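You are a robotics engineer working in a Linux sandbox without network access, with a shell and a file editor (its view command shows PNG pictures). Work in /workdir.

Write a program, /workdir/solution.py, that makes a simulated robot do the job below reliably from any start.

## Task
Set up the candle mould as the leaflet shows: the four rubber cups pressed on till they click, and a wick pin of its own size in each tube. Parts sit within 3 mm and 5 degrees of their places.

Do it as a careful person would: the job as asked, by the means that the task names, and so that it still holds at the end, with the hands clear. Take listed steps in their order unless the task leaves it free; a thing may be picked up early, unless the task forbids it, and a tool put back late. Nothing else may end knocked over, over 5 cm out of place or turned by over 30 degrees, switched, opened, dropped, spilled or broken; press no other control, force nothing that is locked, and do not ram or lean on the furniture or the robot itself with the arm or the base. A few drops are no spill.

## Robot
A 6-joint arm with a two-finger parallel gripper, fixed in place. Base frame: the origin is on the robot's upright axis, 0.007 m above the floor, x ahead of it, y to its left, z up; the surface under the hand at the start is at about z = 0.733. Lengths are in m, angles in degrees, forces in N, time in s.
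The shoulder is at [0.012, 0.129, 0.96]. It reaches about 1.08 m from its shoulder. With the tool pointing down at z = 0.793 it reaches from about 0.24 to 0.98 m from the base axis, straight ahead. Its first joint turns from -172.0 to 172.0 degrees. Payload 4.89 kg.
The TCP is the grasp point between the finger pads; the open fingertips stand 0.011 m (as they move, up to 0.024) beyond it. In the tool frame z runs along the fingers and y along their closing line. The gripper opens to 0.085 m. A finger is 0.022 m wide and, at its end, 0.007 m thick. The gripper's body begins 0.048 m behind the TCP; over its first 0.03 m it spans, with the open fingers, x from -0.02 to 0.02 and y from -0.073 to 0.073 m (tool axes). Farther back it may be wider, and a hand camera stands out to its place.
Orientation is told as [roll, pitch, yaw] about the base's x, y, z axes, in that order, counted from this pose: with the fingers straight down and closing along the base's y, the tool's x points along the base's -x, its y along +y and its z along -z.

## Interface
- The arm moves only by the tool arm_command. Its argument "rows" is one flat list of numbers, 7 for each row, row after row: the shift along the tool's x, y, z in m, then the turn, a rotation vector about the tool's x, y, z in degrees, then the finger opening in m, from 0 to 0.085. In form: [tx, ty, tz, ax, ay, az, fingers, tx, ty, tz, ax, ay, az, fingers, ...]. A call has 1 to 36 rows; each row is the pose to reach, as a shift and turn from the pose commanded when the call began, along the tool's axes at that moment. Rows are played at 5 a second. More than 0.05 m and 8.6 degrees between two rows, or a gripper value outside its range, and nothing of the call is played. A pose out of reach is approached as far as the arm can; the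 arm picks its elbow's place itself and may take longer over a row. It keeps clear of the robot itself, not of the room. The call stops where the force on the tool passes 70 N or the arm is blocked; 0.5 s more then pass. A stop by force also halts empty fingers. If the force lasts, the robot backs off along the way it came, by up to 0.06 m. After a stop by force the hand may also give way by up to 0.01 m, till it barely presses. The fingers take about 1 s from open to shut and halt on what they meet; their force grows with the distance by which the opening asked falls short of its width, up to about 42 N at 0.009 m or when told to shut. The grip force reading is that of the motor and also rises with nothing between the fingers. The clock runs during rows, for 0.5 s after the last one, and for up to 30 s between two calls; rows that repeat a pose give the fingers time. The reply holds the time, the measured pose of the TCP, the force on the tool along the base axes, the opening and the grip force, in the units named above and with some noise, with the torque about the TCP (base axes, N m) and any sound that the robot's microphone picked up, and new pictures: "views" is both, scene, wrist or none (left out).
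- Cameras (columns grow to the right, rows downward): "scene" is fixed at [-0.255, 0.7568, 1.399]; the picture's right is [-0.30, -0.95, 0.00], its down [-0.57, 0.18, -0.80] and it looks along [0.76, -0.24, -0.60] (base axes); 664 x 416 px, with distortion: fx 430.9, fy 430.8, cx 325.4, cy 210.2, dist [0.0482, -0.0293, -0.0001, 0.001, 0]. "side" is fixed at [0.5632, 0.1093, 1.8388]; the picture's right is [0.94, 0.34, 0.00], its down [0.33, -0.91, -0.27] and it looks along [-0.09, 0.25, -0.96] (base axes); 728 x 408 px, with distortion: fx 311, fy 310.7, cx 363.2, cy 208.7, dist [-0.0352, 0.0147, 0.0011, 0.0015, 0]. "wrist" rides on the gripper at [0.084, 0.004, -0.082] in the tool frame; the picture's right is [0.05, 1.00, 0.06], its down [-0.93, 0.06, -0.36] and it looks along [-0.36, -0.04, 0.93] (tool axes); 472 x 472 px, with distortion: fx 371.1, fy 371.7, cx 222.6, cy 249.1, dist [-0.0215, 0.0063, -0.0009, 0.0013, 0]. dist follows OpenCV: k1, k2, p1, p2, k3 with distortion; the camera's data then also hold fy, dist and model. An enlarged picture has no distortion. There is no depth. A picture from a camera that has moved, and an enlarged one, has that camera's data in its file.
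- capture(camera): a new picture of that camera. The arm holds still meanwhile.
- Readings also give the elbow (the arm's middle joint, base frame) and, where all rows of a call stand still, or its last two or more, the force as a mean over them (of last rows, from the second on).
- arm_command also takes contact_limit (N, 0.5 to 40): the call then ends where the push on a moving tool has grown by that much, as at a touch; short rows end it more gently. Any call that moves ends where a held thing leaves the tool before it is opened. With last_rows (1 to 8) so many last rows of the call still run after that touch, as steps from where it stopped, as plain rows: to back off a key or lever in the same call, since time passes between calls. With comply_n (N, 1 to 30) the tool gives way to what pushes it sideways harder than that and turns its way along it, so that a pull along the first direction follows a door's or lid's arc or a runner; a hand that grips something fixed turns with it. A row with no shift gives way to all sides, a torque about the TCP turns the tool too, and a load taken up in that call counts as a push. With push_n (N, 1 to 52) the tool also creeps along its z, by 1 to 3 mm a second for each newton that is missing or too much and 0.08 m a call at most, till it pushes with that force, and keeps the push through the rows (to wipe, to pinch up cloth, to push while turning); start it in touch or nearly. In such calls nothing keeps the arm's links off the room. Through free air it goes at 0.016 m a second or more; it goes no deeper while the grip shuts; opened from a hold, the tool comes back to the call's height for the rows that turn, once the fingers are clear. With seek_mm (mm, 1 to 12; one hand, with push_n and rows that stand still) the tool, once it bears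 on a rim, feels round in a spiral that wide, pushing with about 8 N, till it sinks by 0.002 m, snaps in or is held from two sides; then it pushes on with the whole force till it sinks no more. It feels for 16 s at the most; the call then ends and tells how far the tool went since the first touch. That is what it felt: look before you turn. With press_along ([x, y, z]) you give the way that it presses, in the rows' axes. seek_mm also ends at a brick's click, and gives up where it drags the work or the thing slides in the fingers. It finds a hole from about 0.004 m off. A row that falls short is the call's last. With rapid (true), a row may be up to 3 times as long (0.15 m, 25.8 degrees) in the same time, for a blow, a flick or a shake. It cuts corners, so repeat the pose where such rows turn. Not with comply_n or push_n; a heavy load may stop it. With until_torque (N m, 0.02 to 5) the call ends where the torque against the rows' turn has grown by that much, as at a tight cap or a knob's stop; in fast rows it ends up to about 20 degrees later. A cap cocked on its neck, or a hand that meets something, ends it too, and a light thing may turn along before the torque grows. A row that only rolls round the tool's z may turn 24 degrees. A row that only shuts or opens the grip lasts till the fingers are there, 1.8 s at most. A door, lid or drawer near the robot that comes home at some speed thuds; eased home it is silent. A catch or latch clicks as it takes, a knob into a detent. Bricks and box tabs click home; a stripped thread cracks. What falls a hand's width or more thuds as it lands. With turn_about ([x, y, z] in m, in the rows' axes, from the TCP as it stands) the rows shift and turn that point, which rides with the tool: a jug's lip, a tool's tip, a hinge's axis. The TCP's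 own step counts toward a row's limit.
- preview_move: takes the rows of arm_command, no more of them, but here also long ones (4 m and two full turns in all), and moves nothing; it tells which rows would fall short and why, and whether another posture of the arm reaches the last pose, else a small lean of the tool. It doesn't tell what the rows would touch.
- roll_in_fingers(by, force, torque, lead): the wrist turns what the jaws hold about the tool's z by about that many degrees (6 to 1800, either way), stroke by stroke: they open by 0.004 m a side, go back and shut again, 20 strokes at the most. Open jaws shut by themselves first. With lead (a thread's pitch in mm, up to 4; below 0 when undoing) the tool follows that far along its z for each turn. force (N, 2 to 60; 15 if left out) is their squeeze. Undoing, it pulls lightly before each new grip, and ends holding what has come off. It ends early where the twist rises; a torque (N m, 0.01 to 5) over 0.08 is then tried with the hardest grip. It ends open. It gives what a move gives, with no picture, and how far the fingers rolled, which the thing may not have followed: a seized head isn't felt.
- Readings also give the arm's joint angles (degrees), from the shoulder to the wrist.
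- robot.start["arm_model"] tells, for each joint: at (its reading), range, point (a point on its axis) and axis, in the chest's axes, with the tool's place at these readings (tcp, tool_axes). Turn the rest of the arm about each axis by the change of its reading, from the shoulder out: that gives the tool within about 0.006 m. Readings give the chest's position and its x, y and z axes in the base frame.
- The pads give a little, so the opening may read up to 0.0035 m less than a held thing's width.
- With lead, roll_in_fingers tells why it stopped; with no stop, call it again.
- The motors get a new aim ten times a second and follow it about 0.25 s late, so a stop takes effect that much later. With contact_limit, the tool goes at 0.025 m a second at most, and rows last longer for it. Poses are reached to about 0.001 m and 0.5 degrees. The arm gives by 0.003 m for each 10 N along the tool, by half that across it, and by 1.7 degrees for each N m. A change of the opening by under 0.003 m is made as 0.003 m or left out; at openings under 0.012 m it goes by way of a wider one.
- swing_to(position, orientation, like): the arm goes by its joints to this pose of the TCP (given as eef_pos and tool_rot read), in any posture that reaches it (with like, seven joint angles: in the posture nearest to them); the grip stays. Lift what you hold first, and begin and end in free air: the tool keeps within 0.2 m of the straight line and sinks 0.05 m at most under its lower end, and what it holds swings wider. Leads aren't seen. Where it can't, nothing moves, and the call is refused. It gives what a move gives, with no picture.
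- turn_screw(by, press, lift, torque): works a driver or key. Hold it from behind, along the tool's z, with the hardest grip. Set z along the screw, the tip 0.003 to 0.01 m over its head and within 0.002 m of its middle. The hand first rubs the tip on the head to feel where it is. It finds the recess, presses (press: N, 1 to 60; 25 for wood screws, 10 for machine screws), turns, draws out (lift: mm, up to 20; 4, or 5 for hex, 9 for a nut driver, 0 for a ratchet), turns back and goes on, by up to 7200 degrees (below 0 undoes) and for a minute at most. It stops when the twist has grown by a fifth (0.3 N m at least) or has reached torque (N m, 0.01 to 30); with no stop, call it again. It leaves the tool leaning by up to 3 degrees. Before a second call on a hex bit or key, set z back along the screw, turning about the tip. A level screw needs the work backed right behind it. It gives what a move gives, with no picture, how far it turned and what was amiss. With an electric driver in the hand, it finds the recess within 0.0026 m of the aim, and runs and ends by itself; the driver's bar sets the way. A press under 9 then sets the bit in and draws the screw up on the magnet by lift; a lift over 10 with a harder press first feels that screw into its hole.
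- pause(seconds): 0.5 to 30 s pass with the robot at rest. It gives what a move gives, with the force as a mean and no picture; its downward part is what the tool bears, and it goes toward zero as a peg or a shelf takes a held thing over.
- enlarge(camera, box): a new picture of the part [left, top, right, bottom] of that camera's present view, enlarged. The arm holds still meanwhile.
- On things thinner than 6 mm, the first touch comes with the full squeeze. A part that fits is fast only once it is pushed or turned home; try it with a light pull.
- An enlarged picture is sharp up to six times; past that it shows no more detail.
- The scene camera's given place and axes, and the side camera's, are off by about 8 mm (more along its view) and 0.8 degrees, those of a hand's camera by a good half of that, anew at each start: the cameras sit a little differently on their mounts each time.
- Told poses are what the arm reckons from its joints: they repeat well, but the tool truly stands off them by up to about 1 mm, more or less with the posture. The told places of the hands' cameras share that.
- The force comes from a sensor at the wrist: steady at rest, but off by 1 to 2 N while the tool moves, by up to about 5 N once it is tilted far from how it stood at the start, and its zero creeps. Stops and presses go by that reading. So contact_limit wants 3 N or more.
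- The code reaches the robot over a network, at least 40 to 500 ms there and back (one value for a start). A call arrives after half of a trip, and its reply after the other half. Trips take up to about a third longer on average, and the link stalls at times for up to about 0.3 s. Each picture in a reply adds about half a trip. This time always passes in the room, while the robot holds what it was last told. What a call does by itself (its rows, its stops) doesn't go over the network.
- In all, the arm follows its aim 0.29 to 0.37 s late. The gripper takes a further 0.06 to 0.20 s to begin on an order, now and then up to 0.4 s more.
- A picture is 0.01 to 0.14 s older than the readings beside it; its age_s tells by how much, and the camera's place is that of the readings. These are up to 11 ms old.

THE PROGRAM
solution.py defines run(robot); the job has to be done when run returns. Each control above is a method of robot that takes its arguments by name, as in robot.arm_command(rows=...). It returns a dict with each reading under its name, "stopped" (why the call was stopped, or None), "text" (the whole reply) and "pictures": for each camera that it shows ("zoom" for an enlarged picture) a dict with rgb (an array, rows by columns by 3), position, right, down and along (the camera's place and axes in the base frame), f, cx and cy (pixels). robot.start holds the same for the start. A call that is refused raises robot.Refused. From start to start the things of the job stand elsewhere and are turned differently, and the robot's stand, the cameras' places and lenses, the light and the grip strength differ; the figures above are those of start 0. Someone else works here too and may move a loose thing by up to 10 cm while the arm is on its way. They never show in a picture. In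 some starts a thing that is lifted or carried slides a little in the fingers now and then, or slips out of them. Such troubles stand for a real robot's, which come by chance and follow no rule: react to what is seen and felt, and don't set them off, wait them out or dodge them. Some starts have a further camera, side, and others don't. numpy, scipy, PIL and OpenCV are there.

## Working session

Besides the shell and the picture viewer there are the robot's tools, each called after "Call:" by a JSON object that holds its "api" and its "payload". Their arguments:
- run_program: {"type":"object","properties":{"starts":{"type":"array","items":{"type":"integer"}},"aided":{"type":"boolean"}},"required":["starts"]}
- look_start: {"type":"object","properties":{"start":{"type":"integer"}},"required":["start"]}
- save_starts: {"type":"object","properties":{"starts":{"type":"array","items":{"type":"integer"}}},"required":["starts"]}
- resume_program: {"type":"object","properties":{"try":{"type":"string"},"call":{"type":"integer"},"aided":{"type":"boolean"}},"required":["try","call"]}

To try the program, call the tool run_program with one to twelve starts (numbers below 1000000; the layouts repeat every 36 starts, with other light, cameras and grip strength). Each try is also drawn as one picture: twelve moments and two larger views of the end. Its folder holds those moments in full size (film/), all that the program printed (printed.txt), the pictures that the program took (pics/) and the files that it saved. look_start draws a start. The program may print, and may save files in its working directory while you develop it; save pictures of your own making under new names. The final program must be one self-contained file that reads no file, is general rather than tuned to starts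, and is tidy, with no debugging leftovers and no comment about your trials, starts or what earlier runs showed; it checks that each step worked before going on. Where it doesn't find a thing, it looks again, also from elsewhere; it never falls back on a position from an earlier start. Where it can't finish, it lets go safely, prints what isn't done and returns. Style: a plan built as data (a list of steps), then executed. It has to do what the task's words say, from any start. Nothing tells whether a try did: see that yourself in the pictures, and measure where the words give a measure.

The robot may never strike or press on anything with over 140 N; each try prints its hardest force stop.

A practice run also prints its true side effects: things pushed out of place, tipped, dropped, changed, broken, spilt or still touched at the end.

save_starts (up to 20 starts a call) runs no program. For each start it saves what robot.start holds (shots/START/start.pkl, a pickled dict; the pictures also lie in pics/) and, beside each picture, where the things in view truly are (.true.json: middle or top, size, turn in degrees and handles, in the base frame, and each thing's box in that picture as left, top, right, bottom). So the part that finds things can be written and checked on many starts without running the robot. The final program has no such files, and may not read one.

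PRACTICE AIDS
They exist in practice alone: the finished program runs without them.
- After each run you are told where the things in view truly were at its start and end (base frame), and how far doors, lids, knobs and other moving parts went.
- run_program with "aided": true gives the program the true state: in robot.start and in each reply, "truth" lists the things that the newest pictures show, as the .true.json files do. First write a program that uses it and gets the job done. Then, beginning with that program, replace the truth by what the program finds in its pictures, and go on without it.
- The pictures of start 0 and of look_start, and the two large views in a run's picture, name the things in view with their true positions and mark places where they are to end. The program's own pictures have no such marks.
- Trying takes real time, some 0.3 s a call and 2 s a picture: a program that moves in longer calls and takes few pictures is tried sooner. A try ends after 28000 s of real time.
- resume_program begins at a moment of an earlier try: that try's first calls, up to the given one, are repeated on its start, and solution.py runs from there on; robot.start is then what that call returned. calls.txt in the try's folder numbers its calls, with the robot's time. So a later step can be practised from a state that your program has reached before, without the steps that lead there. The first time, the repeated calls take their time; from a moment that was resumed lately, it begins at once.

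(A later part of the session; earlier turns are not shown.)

```bash
cd /workdir && wc -l parts/*.py dev/*.py && cat parts/10_geometry.py parts/20_kit.py parts/30_views.py
```

```text
   188 parts/10_geometry.py
   191 parts/20_kit.py
   240 parts/30_views.py
   361 parts/35_search.py
   170 parts/40_arm.py
    68 parts/50_room.py
   206 parts/60_grasps.py
   256 parts/70_bench.py
   380 parts/80_job.py
    27 dev/collect.py
   107 dev/debug.py
    12 dev/drop.py
     6 dev/ed.py
    53 dev/exp1.py
    13 dev/exp2.py
    25 dev/exp3.py
    17 dev/exp4.py
    21 dev/exp5.py
   177 dev/geom_old.py
    71 dev/kin.py
    27 dev/leaf.py
    55 dev/lib.py
    38 dev/lib0.py
   141 dev/measure.py
    11 dev/mont.py
    10 dev/resume.py
    13 dev/sheet.py
    25 dev/st.py
    17 dev/stats0.py
    14 dev/t1.py
    19 dev/t10.py
    13 dev/t11.py
    10 dev/t12.py
     8 dev/t13.py
    16 dev/t14.py
    14 dev/t15.py
    10 dev/t16.py
    13 dev/t17.py
    38 dev/t18.py
    21 dev/t2.py
    31 dev/t3.py
     8 dev/t4.py
    32 dev/t5.py
     6 dev/t6.py
    27 dev/t7.py
    13 dev/t8.py
    10 dev/t9.py
     7 dev/v.py
   225 dev/views_old.py
  3461 total
from collections import Counter
from contextlib import suppress
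from dataclasses import dataclass
from functools import lru_cache
from itertools import combinations, product
from typing import NamedTuple

import cv2
import numpy as np
from scipy.optimize import least_squares
from scipy.spatial import cKDTree
from scipy.spatial.transform import Rotation

MM = 0.001
X, Y, Z = np.eye(3)


# ---------------------------------------------------------------- geometry

def unit(v):
    return v / np.maximum(np.linalg.norm(v, axis=-1, keepdims=True), 1e-12)


def turn(axis, degrees):
    """Rotation matrix about a unit axis; an array of angles gives a stack of them."""
    return Rotation.from_rotvec(np.multiply.outer(np.radians(degrees), axis)).as_matrix()


def pose(rotation=np.eye(3), place=(0, 0, 0)):
    """Homogeneous transform; stacks of rotations or places give a stack."""
    stack = np.broadcast_shapes(np.shape(rotation)[:-2], np.shape(place)[:-1])
    T = np.zeros(stack + (4, 4))
    T[..., :3, :3], T[..., :3, 3], T[..., 3, 3] = rotation, place, 1
    return T


def inverse(T):
    back = np.swapaxes(T[..., :3, :3], -1, -2)
    return pose(back, -(back @ T[..., :3, 3:])[..., 0])


def apply(T, points):
    return np.asarray(points) @ T[:3, :3].T + T[:3, 3]


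def shifted(T, by):
    return pose(T[..., :3, :3], T[..., :3, 3] + by)


def turned(T, rotation, about):
    return pose(rotation, about - rotation @ about) @ T


def frame(z, x_hint=X):
    """Axes with the given z, and x as near to the hint as can be."""
    z = unit(np.asarray(z, float))
    y = np.cross(z, x_hint)
    y = unit(y if np.linalg.norm(y) > 1e-6 else np.cross(z, np.roll(x_hint, 1)))
    return np.column_stack([np.cross(y, z), y, z])


def rotation_vector(R):
    return Rotation.from_matrix(R).as_rotvec(degrees=True)


def angle_between(a, b):
    return np.degrees(np.arccos(np.clip(np.sum(unit(a) * unit(b), axis=-1), -1, 1)))


def bearing(v):
    return np.degrees(np.arctan2(v[..., 1], v[..., 0]))


def spaced(a, b, step):
    return np.linspace(a, b, int(np.ceil(np.linalg.norm(np.subtract(b, a)) / step + 0.013)) + 1)


class Shape:
    """A body made of boxes and turned profiles. It is drawn in mm and kept in m.

    It has convex solids (to tell what hides what), weighted edge samples (to match
    with pictures) and a skin of points (to keep the hand clear of it).
    """

    SIDES = 12

    def __init__(self, scale=1.0, step=2.0):
        self.mm, self.step = scale * MM, step
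        self.planes = np.zeros((0, self.SIDES + 2, 4))
        self.creases = np.zeros((0, 7))
        self.flanks = np.zeros((0, 6))
        self.skin = np.zeros((0, 3))

    def _add_solid(self, normals, offsets, skin):
        planes = np.column_stack([normals, np.multiply(offsets, self.mm)])
        self.planes = np.concatenate([self.planes, np.resize(planes, (1, self.SIDES + 2, 4))])
        self.skin = np.vstack([self.skin, skin * self.mm])
        self.middle = (self.skin.min(0) + self.skin.max(0)) / 2
        self.radius = np.linalg.norm(self.skin - self.middle, axis=1).max()

    def _add_crease(self, points, tangents, weight):
        if weight:
            rows = np.column_stack([points * self.mm, unit(tangents), np.full(len(points), weight)])
            self.creases = np.vstack([self.creases, rows])

    def line(self, a, b, weight=1.0):
        marks = spaced(a, b, self.step)
        self._add_crease((marks[1:] + marks[:-1]) / 2, np.diff(marks, axis=0), weight)

    def rectangle(self, xs, ys, z, weight=1.0):
        for k in range(2):
            self.line((xs[0], ys[k], z), (xs[1], ys[k], z), weight)
            self.line((xs[k], ys[0], z), (xs[k], ys[1], z), weight)

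    @staticmethod
    def _spokes(count):
        return turn(Z, np.arange(count) * 360 / count)[:, :, 0]

    def ring(self, radius, z, weight=1.0, at=(0, 0)):
        out = self._spokes(max(10, int(2 * np.pi * radius / self.step)))
        self._add_crease(out * radius + (*at, z), np.cross(Z, out), weight)

    def box(self, xs, ys, zs, top=0.0, sides=0.0, foot=0.0):
        """A solid box; top, sides and foot weigh how well those edges show."""
        low, high = np.sort([xs, ys, zs], axis=1).T
        grid = np.array(list(product(*(spaced(a, b, 4.0) for a, b in zip(low, high)))))
        outside = np.any(np.isclose(grid, low) | np.isclose(grid, high), axis=1)
        self._add_solid(np.vstack([np.eye(3), -np.eye(3)]), np.r_[high, -low], grid[outside])
        self.rectangle(xs, ys, zs[1], top)
        self.rectangle(xs, ys, zs[0], foot)
        for x, y in product(xs, ys):
            self.line((x, y, zs[0]), (x, y, zs[1]), sides)

    def lathe(self, profile, at=(0, 0), weight=1.0):
        """A turned solid from (radius, height, weight of the ring there), bottom to top."""
        for radius, z, ring_weight in profile:
            self.ring(radius, z, ring_weight, at)
        for (r0, z0, _), (r1, z1, _) in zip(profile, profile[1:]):
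            if z1 <= z0:
                continue
            slope, inset = (r1 - r0) / (z1 - z0), np.cos(np.pi / self.SIDES)
            length = np.hypot(1, slope * inset)
            normals = np.vstack([(self._spokes(self.SIDES) - slope * inset * Z) / length, Z, -Z])
            offsets = np.r_[[(r0 - slope * z0) * inset / length] * self.SIDES, z1, -z0]
            skin = [self._spokes(4 * int(0.55 * r + 1)) * r + (*at, z)
                    for r, z in spaced((r0, z0), (r1, z1), 4.0)]
            self._add_solid(normals, offsets + normals[:, :2] @ at, np.vstack(skin))
            marks = spaced((r0, z0), (r1, z1), self.step) * self.mm
            rows = [(at[0] * self.mm, at[1] * self.mm, z, r, slope, weight)
                    for r, z in (marks[1:] + marks[:-1]) / 2]
            self.flanks = np.vstack([self.flanks, rows])

    def flatten(self, share):
        """Squashes what is drawn so far along y."""
        self.planes[..., 1] /= share
        self.creases[:, [1, 4]] *= share
        self.flanks = self.flanks[:0]

    def hides(self, points, eye, grow):
        """Which of the points the body, grown by a margin, hides from the eye."""
        normals, offsets = self.planes[..., :3].reshape(-1, 3), self.planes[..., 3].ravel() + grow
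        along = points @ normals.T
        slope = (eye @ normals.T - along).reshape(len(points), *self.planes.shape[:2])
        slope[np.abs(slope) < 1e-12] = 1e-12
        cut = (offsets - along).reshape(slope.shape) / slope
        enter = np.where(slope < 0, cut, 0).max(-1)
        leave = np.where(slope > 0, cut, 1).min(-1)
        return np.any(enter < leave, axis=1)

    def distance(self, points):
        """Distance of the points from the body, a little short at corners; negative inside."""
        gaps = points @ self.planes[..., :3].reshape(-1, 3).T - self.planes[..., 3].ravel()
        return gaps.reshape(len(points), *self.planes.shape[:2]).max(-1).min(-1)

    def outline(self, eye):
        """Rows of (point, tangent, weight) for the edges that an eye at this place sees."""
        centres, (radius, slope, weight) = self.flanks[:, :3], self.flanks[:, 3:].T
        to_eye = eye - centres
        toward = unit(to_eye * (1, 1, 0))
        cosine = (radius + slope * to_eye[:, 2]) / np.maximum(np.hypot(*to_eye[:, :2].T), 1e-9)
        sine = np.sqrt(np.maximum(1 - cosine ** 2, 0))
        rows = [self.creases]
        for side in (-1, 1):
            out = toward * cosine[:, None] + np.cross(Z, toward) * side * sine[:, None]
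            limb = [centres + out * radius[:, None], unit(Z + out * slope[:, None]), weight]
            rows.append(np.column_stack(limb)[sine > 0.2])
        rows = np.vstack(rows)
        return rows[~self.hides(rows[:, :3], eye, -0.15 * MM)]
# ---------------------------------------------------------------- the kit and the hand

STUDS = (-81, -29, 29, 81)
SOCKETS = (-122, 122)
RACK_HOLES = (-104, -35.6, 32.6, 101)
BORE = {"slim": 10.3, "stout": 15.3}
ROUND = ("cup", "tube", "pin")
OPEN = 0.085


def draw_socket(shape, x, inner, outer, zs):
    for side in (-1, 1):
        shape.box((x + side * inner[0], x + side * outer[0]), (-outer[1], outer[1]), zs)
        shape.box((x - outer[0], x + outer[0]), (side * inner[1], side * outer[1]), zs)
    for (a, b), z, weight in ((inner, zs[1], 1), (outer, zs[1], 1), (outer, zs[0], 0.3)):
        shape.rectangle((x - a, x + a), (-b, b), z, weight)


def draw_base(shape):
    shape.box((-139.4, 139.4), (-44.6, 44.6), (0, 11.7), top=0.3, foot=0.1)
    for x in SOCKETS:
        draw_socket(shape, x, (7.6, 25.55), (11.7, 29.5), (11.7, 32))
    shape.step = 1.2
    for x in STUDS:
        shape.lathe([(3.6, 11.7, 0.3), (3.6, 16.9, 1), (3, 18.65, 1)], at=(x, 0))


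def draw_cup(shape, state=None):
    shape.lathe([(11, 0, 1), (11, 16, 1)])
    shape.ring(8.4, 16)
    shape.ring(4.6, 0)
    if state == "squeezed":
        shape.flatten(0.75)


def draw_upright(shape):
    shape.box((-24.8, 24.8), (-6.8, 6.8), (0, 90), sides=1, foot=1)
    shape.box((-11.9, 11.9), (-6.9, 6.9), (90, 108), top=0.3, sides=1)
    shape.box((-10, 10), (-6.9, 6.9), (108, 110), top=1)
    for side in (-1, 1):
        shape.rectangle((side * 11.9, side * 24.8), (-6.8, 6.8), 90)


def draw_rail(shape):
    shape.box((-140, 140), (-26, 26), (0, 12), top=1, sides=1, foot=1)
    shape.step = 2.5
    for x in SOCKETS:
        shape.rectangle((x - 7.6, x + 7.6), (-12.6, 12.6), 12)
    for x, size in zip(STUDS, ("slim", "stout", "stout", "slim")):
        shape.ring(BORE[size] + 1.5, 12, at=(x, 0))


def draw_tube(shape, size):
    body, collar, neck = BORE[size] + np.array([0.7, 4.7, 1.5])
    shape.lathe([(3, 0, 1), (body, 28, 0), (body, 92, 0.3), (collar, 92, 1), (collar, 95, 1),
                 (neck, 95, 0.3), (neck, 112, 1)])
    shape.ring(BORE[size], 112)


def draw_pin(shape, size):
    lead, plug, disc = BORE[size] + np.array([-3, -1, 1.7])
    shape.lathe([(1.5, 0, 0.1), (1.5, 33, 0), (lead, 33, 1), (plug, 36, 0), (plug, 40, 0.3), (disc, 40, 1),
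                 (disc, 43, 1), (6, 43, 0.3), (6, 59, 0.5), (4, 61, 1)])


def draw_rack(shape):
    shape.box((-142, 142), (-80, 80), (0, 8), top=1, foot=0.3)
    shape.box((-132, 132), (26, 76), (8, 48.5), top=1, sides=1, foot=0.3)
    shape.box((-132, 132), (-59.5, -29.5), (8, 42), top=1, sides=1, foot=0.3)
    for x, radius in zip(RACK_HOLES, (12, 12, 17, 17)):
        shape.ring(radius, 48.5, at=(x, 51))
        shape.ring(2.4, 42, 0.5, at=(x, -44.5))


def draw_tray(shape):
    shape.box((-140, 140), (-110, 106), (0, 8), top=1, foot=0.3)
    for x in (-70, 70):
        draw_socket(shape, x, (26, 8), (30, 12), (8, 24))
        shape.box((x, x * 9 / 7), (50, 105), (8, 16))


def draw_leaflet(shape):
    shape.box((-210, 210), (-13, 297), (0, 2))
    shape.line((-210, 0, 2), (210, 0, 2))
    for x in (-210, 210):
        shape.line((x, 0, 2), (x, 130, 2), 2)


def draw_pads(shape):
    """The edges of the wide open finger pads that the wrist camera sees, in the tool frame."""
    for inner, outer in ((-42.7, -49.35), (42.7, 49.35)):
        for x, y in ((11, inner), (11, outer), (-11, inner)):
            shape.line((x, y, -24), (x, y, 3.4))
        shape.line((-6, inner, 11.4), (6, inner, 11.4))
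        shape.line((-11, inner, -26.1), (11, inner, -26.1))
        shape.line((11, inner, -26.1), (11, outer, -26.1))
        shape.box((-11, 11), (inner, outer), (-26.1, 11.4))


DRAWINGS = {"base": (draw_base, 4), "rail": (draw_rail, 4), "rack": (draw_rack, 4), "tray": (draw_tray, 4),
            "upright": (draw_upright, 2), "cup": (draw_cup, 1.5), "tube": (draw_tube, 2), "pin": (draw_pin, 1.5),
            "leaflet": (draw_leaflet, 6), "pads": (draw_pads, 1.5)}


@lru_cache(maxsize=64)
def model(kind, scale):
    """The shape of a kind of thing, such as "cup" or "slim pin", standing on its origin."""
    *size, family = kind.split()
    draw, step = DRAWINGS[family]
    shape = Shape(scale, step)
    draw(shape, *size)
    return shape


@dataclass
class Kit:
    """What all things share: their size against the drawings, the table's height and the look of grey."""
    scale: float
    level: float
    grey: np.ndarray = None


@dataclass(eq=False)
class Thing:
    kind: str
    pose: np.ndarray
    kit: Kit

    @property
    def family(self):
        return self.kind.split()[-1]

    @property
    def shape(self):
        return model(self.kind, 1 if self.kind in ("leaflet", "pads") else round(self.kit.scale, 4))

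    @property
    def large(self):
        return self.shape.radius > 0.1

    @property
    def middle(self):
        return apply(self.pose, self.shape.middle)

    @property
    def skin(self):
        return apply(self.pose, self.shape.skin)

    @property
    def axis(self):
        return self.pose[:3, 2]

    def at(self, T):
        return Thing(self.kind, T, self.kit)

    def point(self, x, y, z):
        """Where a point of the drawing (mm) is in the base frame."""
        return apply(self.pose, np.multiply((x, y, z), self.shape.mm))


# A finger as boxes (mm): half the width, the thickness, and from where to where behind the tip.
FINGER = ((11, 7, 0, 38), (7.5, 13.7, 6, 40), (13, 22, 39, 46), (15, 30, 44, 62), (15, 38, 62, 78))
# Behind the fingers (mm, tool frame): the linkage, the barrel, the plug, the camera and its bracket.
BODY = (((-19, 19), (-70, 70), (-105, -55)), ((-39, 39), (-39, 39), (-190, -103)), ((-54, -29), (-17, 17), (-126, -84)),
        ((62, 105), (-22, 22), (-123, -80)), ((38, 64), (-8, 8), (-126, -106)))


def tip_reach(opening):
    """How far the fingertips stand beyond the TCP; they swing forward as they shut."""
    return np.sqrt(0.0575 ** 2 - (opening / 2 - 0.0055) ** 2) - 0.033


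@lru_cache(maxsize=None)
def hand_shape(opening):
    shape, half, tip = Shape(), opening / 2 / MM, tip_reach(opening) / MM
    for side in (-1, 1):
        for width, thickness, start, end in FINGER:
            shape.box((-width, width), (side * half, side * (half + thickness)), (tip - end, tip - start))
    shape.box((-19, 19), (-half, half), (-56, -50))
    return shape


@lru_cache(maxsize=None)
def hand_body():
    """Points on the gripper's body and on its camera, in the tool frame."""
    shape = Shape(scale=3)
    for box in BODY:
        shape.box(*np.divide(box, 3))
    return shape.skin




# ---------------------------------------------------------------- pictures

def sample(image, pixels):
    """Bilinear values of an image at an array of (column, row)."""
    flat = np.asarray(pixels, np.float32).reshape(-1, 2)
    count = len(flat)
    sheet = np.zeros((count // 1024 + 1, 1024, 2), np.float32)
    sheet.reshape(-1, 2)[:count] = flat
    values = cv2.remap(image, sheet, None, cv2.INTER_LINEAR, borderMode=cv2.BORDER_REPLICATE)
    return values.reshape(-1, *image.shape[2:])[:count].reshape(pixels.shape[:-1] + image.shape[2:])


def stitch(tiles):
    """Joins enlarged pictures from one place: the picture, its focal length and its centre."""
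    f = np.mean([tile["f"] for tile in tiles])
    centres = [np.array([tile["cx"], tile["cy"]]) for tile in tiles]
    if len(tiles) == 1:
        return tiles[0]["rgb"], f, centres[0]
    low = np.min([-c / t["f"] for t, c in zip(tiles, centres)], axis=0) * f + 3
    high = np.max([(t["rgb"].shape[1::-1] - c) / t["f"] for t, c in zip(tiles, centres)], axis=0) * f - 3
    size = tuple(int(n) for n in high - low)
    total, weights = 0, 1e-9
    for tile, centre in zip(tiles, centres):
        zoom = f / tile["f"]
        warp = np.column_stack([np.eye(2) * zoom, -low - centre * zoom])
        fade = np.outer(*(np.bartlett(n) + 1e-3 for n in tile["rgb"].shape[:2])).astype(np.float32)
        fade = cv2.warpAffine(fade, warp, size)[..., None]
        total = total + fade * cv2.warpAffine(tile["rgb"], warp, size, borderMode=cv2.BORDER_REPLICATE)
        weights = weights + fade
    return np.round(total / weights).astype(np.uint8), f, -low


def camera_pose(picture):
    axes = np.column_stack([picture["right"], picture["down"], picture["along"]])
    return pose(Rotation.from_matrix(axes).as_matrix(), picture["position"])


@dataclass
class Mount:
    """The wrist camera's told pose on the tool, and the correction to it."""
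    told: np.ndarray
    fix: np.ndarray

    @property
    def true(self):
        return self.told @ self.fix


class View:
    """A picture from the wrist camera, with the pose and opening that the hand had."""

    def __init__(self, tiles, mount, opening):
        self.rgb, self.f, self.centre = stitch(tiles)
        self.told, self.mount, self.opening = camera_pose(tiles[-1]), mount, opening
        self._tones = {}

    @property
    def camera(self):
        return self.told @ self.mount.fix

    @property
    def tool(self):
        return self.told @ inverse(self.mount.told)

    def project(self, points):
        """Pixels and depths of points in the base frame."""
        local = apply(inverse(self.camera), points)
        depth = np.maximum(local[..., 2], 0.01)
        return local[..., :2] * (self.f / depth[..., None]) + self.centre, depth

    def on_level(self, pixels, height):
        """Where the rays through these pixels meet a level plane."""
        camera = self.camera
        flat = (pixels - self.centre) / self.f
        rays = flat @ camera[:3, :2].T + camera[:3, 2]
        return camera[:3, 3] + rays * (height - camera[2, 3]) / np.minimum(rays[..., 2:], -0.05)

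    def frames(self, pixels, border=2):
        limit = np.array(self.rgb.shape[1::-1]) - 1 - border
        return np.all((pixels >= border) & (pixels <= limit), axis=-1)

    def shows(self, points, others=()):
        """Which points lie in the picture, hidden neither by the fingers nor by the other things."""
        bodies = [(hand_shape(round(self.opening, 3)), self.tool)] + [(o.shape, o.pose) for o in others]
        return self.frames(self.project(points)[0]) & in_sight(points, self.camera[:3, 3], bodies)

    def tones(self, blur, pixels):
        """The blurred picture's colours at some pixels, lifted so that noise in the dark has little contrast."""
        if blur not in self._tones:
            self._tones[blur] = cv2.GaussianBlur(self.rgb.astype(np.uint16) * 256, (0, 0), blur)
        return sample(self._tones[blur], pixels) / np.float32(256) + 40


def in_sight(points, eye, bodies, margin=0.4 * MM):
    """Which points none of the bodies, given as (shape, pose), hides from the eye."""
    seen = np.ones(len(points), bool)
    rays = unit(points - eye)
    for shape, T in bodies:
        to_body = apply(T, shape.middle) - eye
        miss = to_body @ to_body - (rays @ to_body) ** 2
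        near = seen & (miss < (shape.radius + 2 * MM) ** 2)
        if near.any():
            back = inverse(T)
            seen[near] = ~shape.hides(apply(back, points[near]), apply(back, eye), margin)
    return seen


class EdgeMatch:
    """A thing's edges in one view, each with the picture's nearest steps of colour."""

    TAPS = 12
    CLEAR_STEP = 0.05
    NOISE = 0.5 * MM

    def __init__(self, view, thing, others, reach, offset=np.zeros(3)):
        self.view, self.thing = view, thing
        edges = thing.shape.outline(apply(inverse(thing.pose), view.camera[:3, 3]))
        points = apply(thing.pose, edges[:, :3])
        edges = edges[view.frames(view.project(points)[0]) if thing.kind == "pads" else
                      view.shows(points, [other for other in others if other is not thing])]
        points = apply(thing.pose, edges[:, :3]) + offset
        pixels, depth = view.project(points)
        ahead = view.project(points + edges[:, 3:6] @ thing.pose[:3, :3].T * MM)[0] - pixels
        self.points = edges[:, :3] / thing.shape.mm
        self.pixel_size = view.project(thing.middle)[1] / view.f
        self.weight = edges[:, 6] * np.linalg.norm(ahead, axis=1) * depth / view.f / MM
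        self.origin, along = pixels, unit(ahead)
        self.normal = along[:, ::-1] * (-1, 1)
        stride = max(0.6, reach / self.pixel_size / self.TAPS)
        taps = np.arange(-self.TAPS - 2, self.TAPS + 3) * stride
        probe = pixels[:, None] + taps[:, None] * self.normal[:, None]
        blur = 0.7 if stride < 1.4 else 1.5 if stride < 3 else 3
        aside = max(1.2, 0.4 * MM / self.pixel_size) * along[:, None]
        self._find_steps(sum(view.tones(blur, probe + k * aside) for k in (-1, 0, 1)) / 3, stride)

    def _find_steps(self, profile, stride):
        change = profile[:, 2:] - profile[:, :-2]
        step = np.linalg.norm(change, axis=-1)
        contrast = np.linalg.norm(change / profile[:, 1:-1], axis=-1)[:, 1:-1]
        before, here, after = step[:, :-2], step[:, 1:-1], step[:, 2:]
        peaks = np.where((here > before) & (here >= after), contrast, 0)
        fine = np.clip((after - before) / np.maximum(4 * here - 2 * before - 2 * after, 1e-9), -0.5, 0.5)
        best = np.argsort(-peaks, axis=1)[:, :4]
        self.steps = (best - self.TAPS + np.take_along_axis(fine, best, 1)) * stride * self.pixel_size
        peaks = np.take_along_axis(peaks, best, 1) ** 2
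        self.clarity = peaks / (peaks + self.CLEAR_STEP ** 2)

    def compare(self, tolerance, offset=np.zeros(3)):
        """The edge points, their misses (m) from the likeliest steps, and how far those are trusted."""
        points = apply(self.thing.pose, self.points * self.thing.shape.mm) + offset
        moved = np.sum((self.view.project(points)[0] - self.origin) * self.normal, axis=1)
        misses = self.steps - (moved * self.pixel_size)[:, None]
        trust = self.clarity / (1 + (misses / max(tolerance, 1.2 * self.pixel_size)) ** 2) ** 2
        pick = np.arange(len(points)), trust.argmax(1)
        return points, misses[pick], trust[pick]

    def directions(self, points):
        """For each edge point, how its miss shrinks with a shift of the point."""
        camera = self.view.camera
        local = apply(inverse(camera), points)
        inward = -np.sum(self.normal * local[:, :2], axis=1) / local[:, 2]
        gain = self.view.f * self.pixel_size / local[:, 2:]
        return np.column_stack([self.normal, inward]) * gain @ camera[:3, :3].T

    def equations(self, tolerance, pivot=np.eye(4), offset=np.zeros(3)):
        """Rows, weights and misses for changes of the mount, the scale, the thing's pose and the view's place."""
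        points, misses, trust = self.compare(tolerance, offset)
        push, camera = self.directions(points), self.view.camera
        local, sideways = apply(inverse(camera), points), push @ camera[:3, :3]
        rows = np.column_stack([-sideways, -np.cross(local, sideways),
                                np.sum(push * (points - self.thing.pose[:3, 3]), axis=1),
                                push @ pivot[:3, :3], np.cross(points - pivot[:3, 3], push) @ pivot[:3, :3], push])
        return rows, trust * self.weight / (self.NOISE ** 2 + self.pixel_size ** 2), misses


def agreement(thing, views, others=(), rivals=()):
    """The share of the thing's visible edges that the views bear out, and how many are visible.

    Edges that lie on the image of a rival don't count for it.
    """
    found = visible = 1e-9
    for view in views:
        match = EdgeMatch(view, thing, others, 1.5 * MM)
        offset = np.zeros(3)
        for tolerance in (1.2 * MM, 0.8 * MM, 0.6 * MM):
            points, misses, trust = match.compare(tolerance, offset)
            rows = match.directions(points)
            pull = rows.T * trust * match.weight
            offset += np.linalg.solve(pull @ rows + 2 * np.eye(3), pull @ misses - 2 * offset)
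        points, _, trust = match.compare(0.6 * MM, offset)
        eye = view.camera[:3, 3]
        own = in_sight(2 * points - eye, eye, [(rival.shape, rival.pose) for rival in rivals], 2 * MM)
        found += trust * own @ match.weight
        visible += match.weight.sum()
    return found / (visible + 5), visible


POSTURE_ERROR = 0.35 * MM


def fit(things, views, others, reaches, slack, pivot=None, kit=None):
    """Moves the things, as one body, till their edges lie on those in the views.

    reaches: how far (mm) edges are sought, round by round. slack: how far the pose may be off, in mm
    and degrees along and about the pivot's axes. The arm's reckoning differs a little between
    postures, so each view but the last may shift. With a kit, its scale and the camera's mount are
    fitted as well, with the open finger pads as a gauge.
    """
    mount = views[0].mount
    pivot = pose(place=things[0].middle) if pivot is None else pivot
    common = np.r_[4 * MM, 4 * MM, 8 * MM, [0.008] * 3, 0.03] if kit else np.full(7, 1e-9)
    spread = np.r_[common, np.multiply(slack[:3], MM), np.radians(slack[3:]), [POSTURE_ERROR] * 3 * len(views)]
    if not kit:
        spread[-3:] = 1e-9
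    total = np.zeros(len(spread))
    offsets = total[13:].reshape(-1, 3)
    for reach in np.multiply(reaches, MM):
        matches = [(j, EdgeMatch(view, thing, others, reach, offsets[j]))
                   for thing in things for j, view in enumerate(views)]
        pads = [EdgeMatch(view, Thing("pads", view.tool, kit), (), reach) for view in views[-3:] if kit]
        for tolerance in reach * np.array([0.9, 0.7, 0.5, 0.4]):
            stiffness, pull = np.eye(len(spread)), -total / spread
            terms = [(np.r_[:13, 13 + 3 * j:16 + 3 * j], *match.equations(tolerance, pivot, offsets[j]))
                     for j, match in matches]
            for columns, rows, weights, misses in terms + [(np.r_[:6], *m.equations(tolerance)) for m in pads]:
                rows = rows[:, :len(columns)] * spread[columns]
                stiffness[np.ix_(columns, columns)] += rows.T * weights @ rows
                pull[columns] += rows.T * weights @ misses
            change = np.linalg.solve(stiffness, pull) * spread
            total += change
            move = pivot @ pose(Rotation.from_rotvec(change[10:13]).as_matrix(), change[7:10]) @ inverse(pivot)
            for thing in things:
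                thing.pose = move @ thing.pose
            if kit:
                mount.fix = mount.fix @ pose(Rotation.from_rotvec(change[3:6]).as_matrix(), change[:3])
                kit.scale *= 1 + change[6]
```

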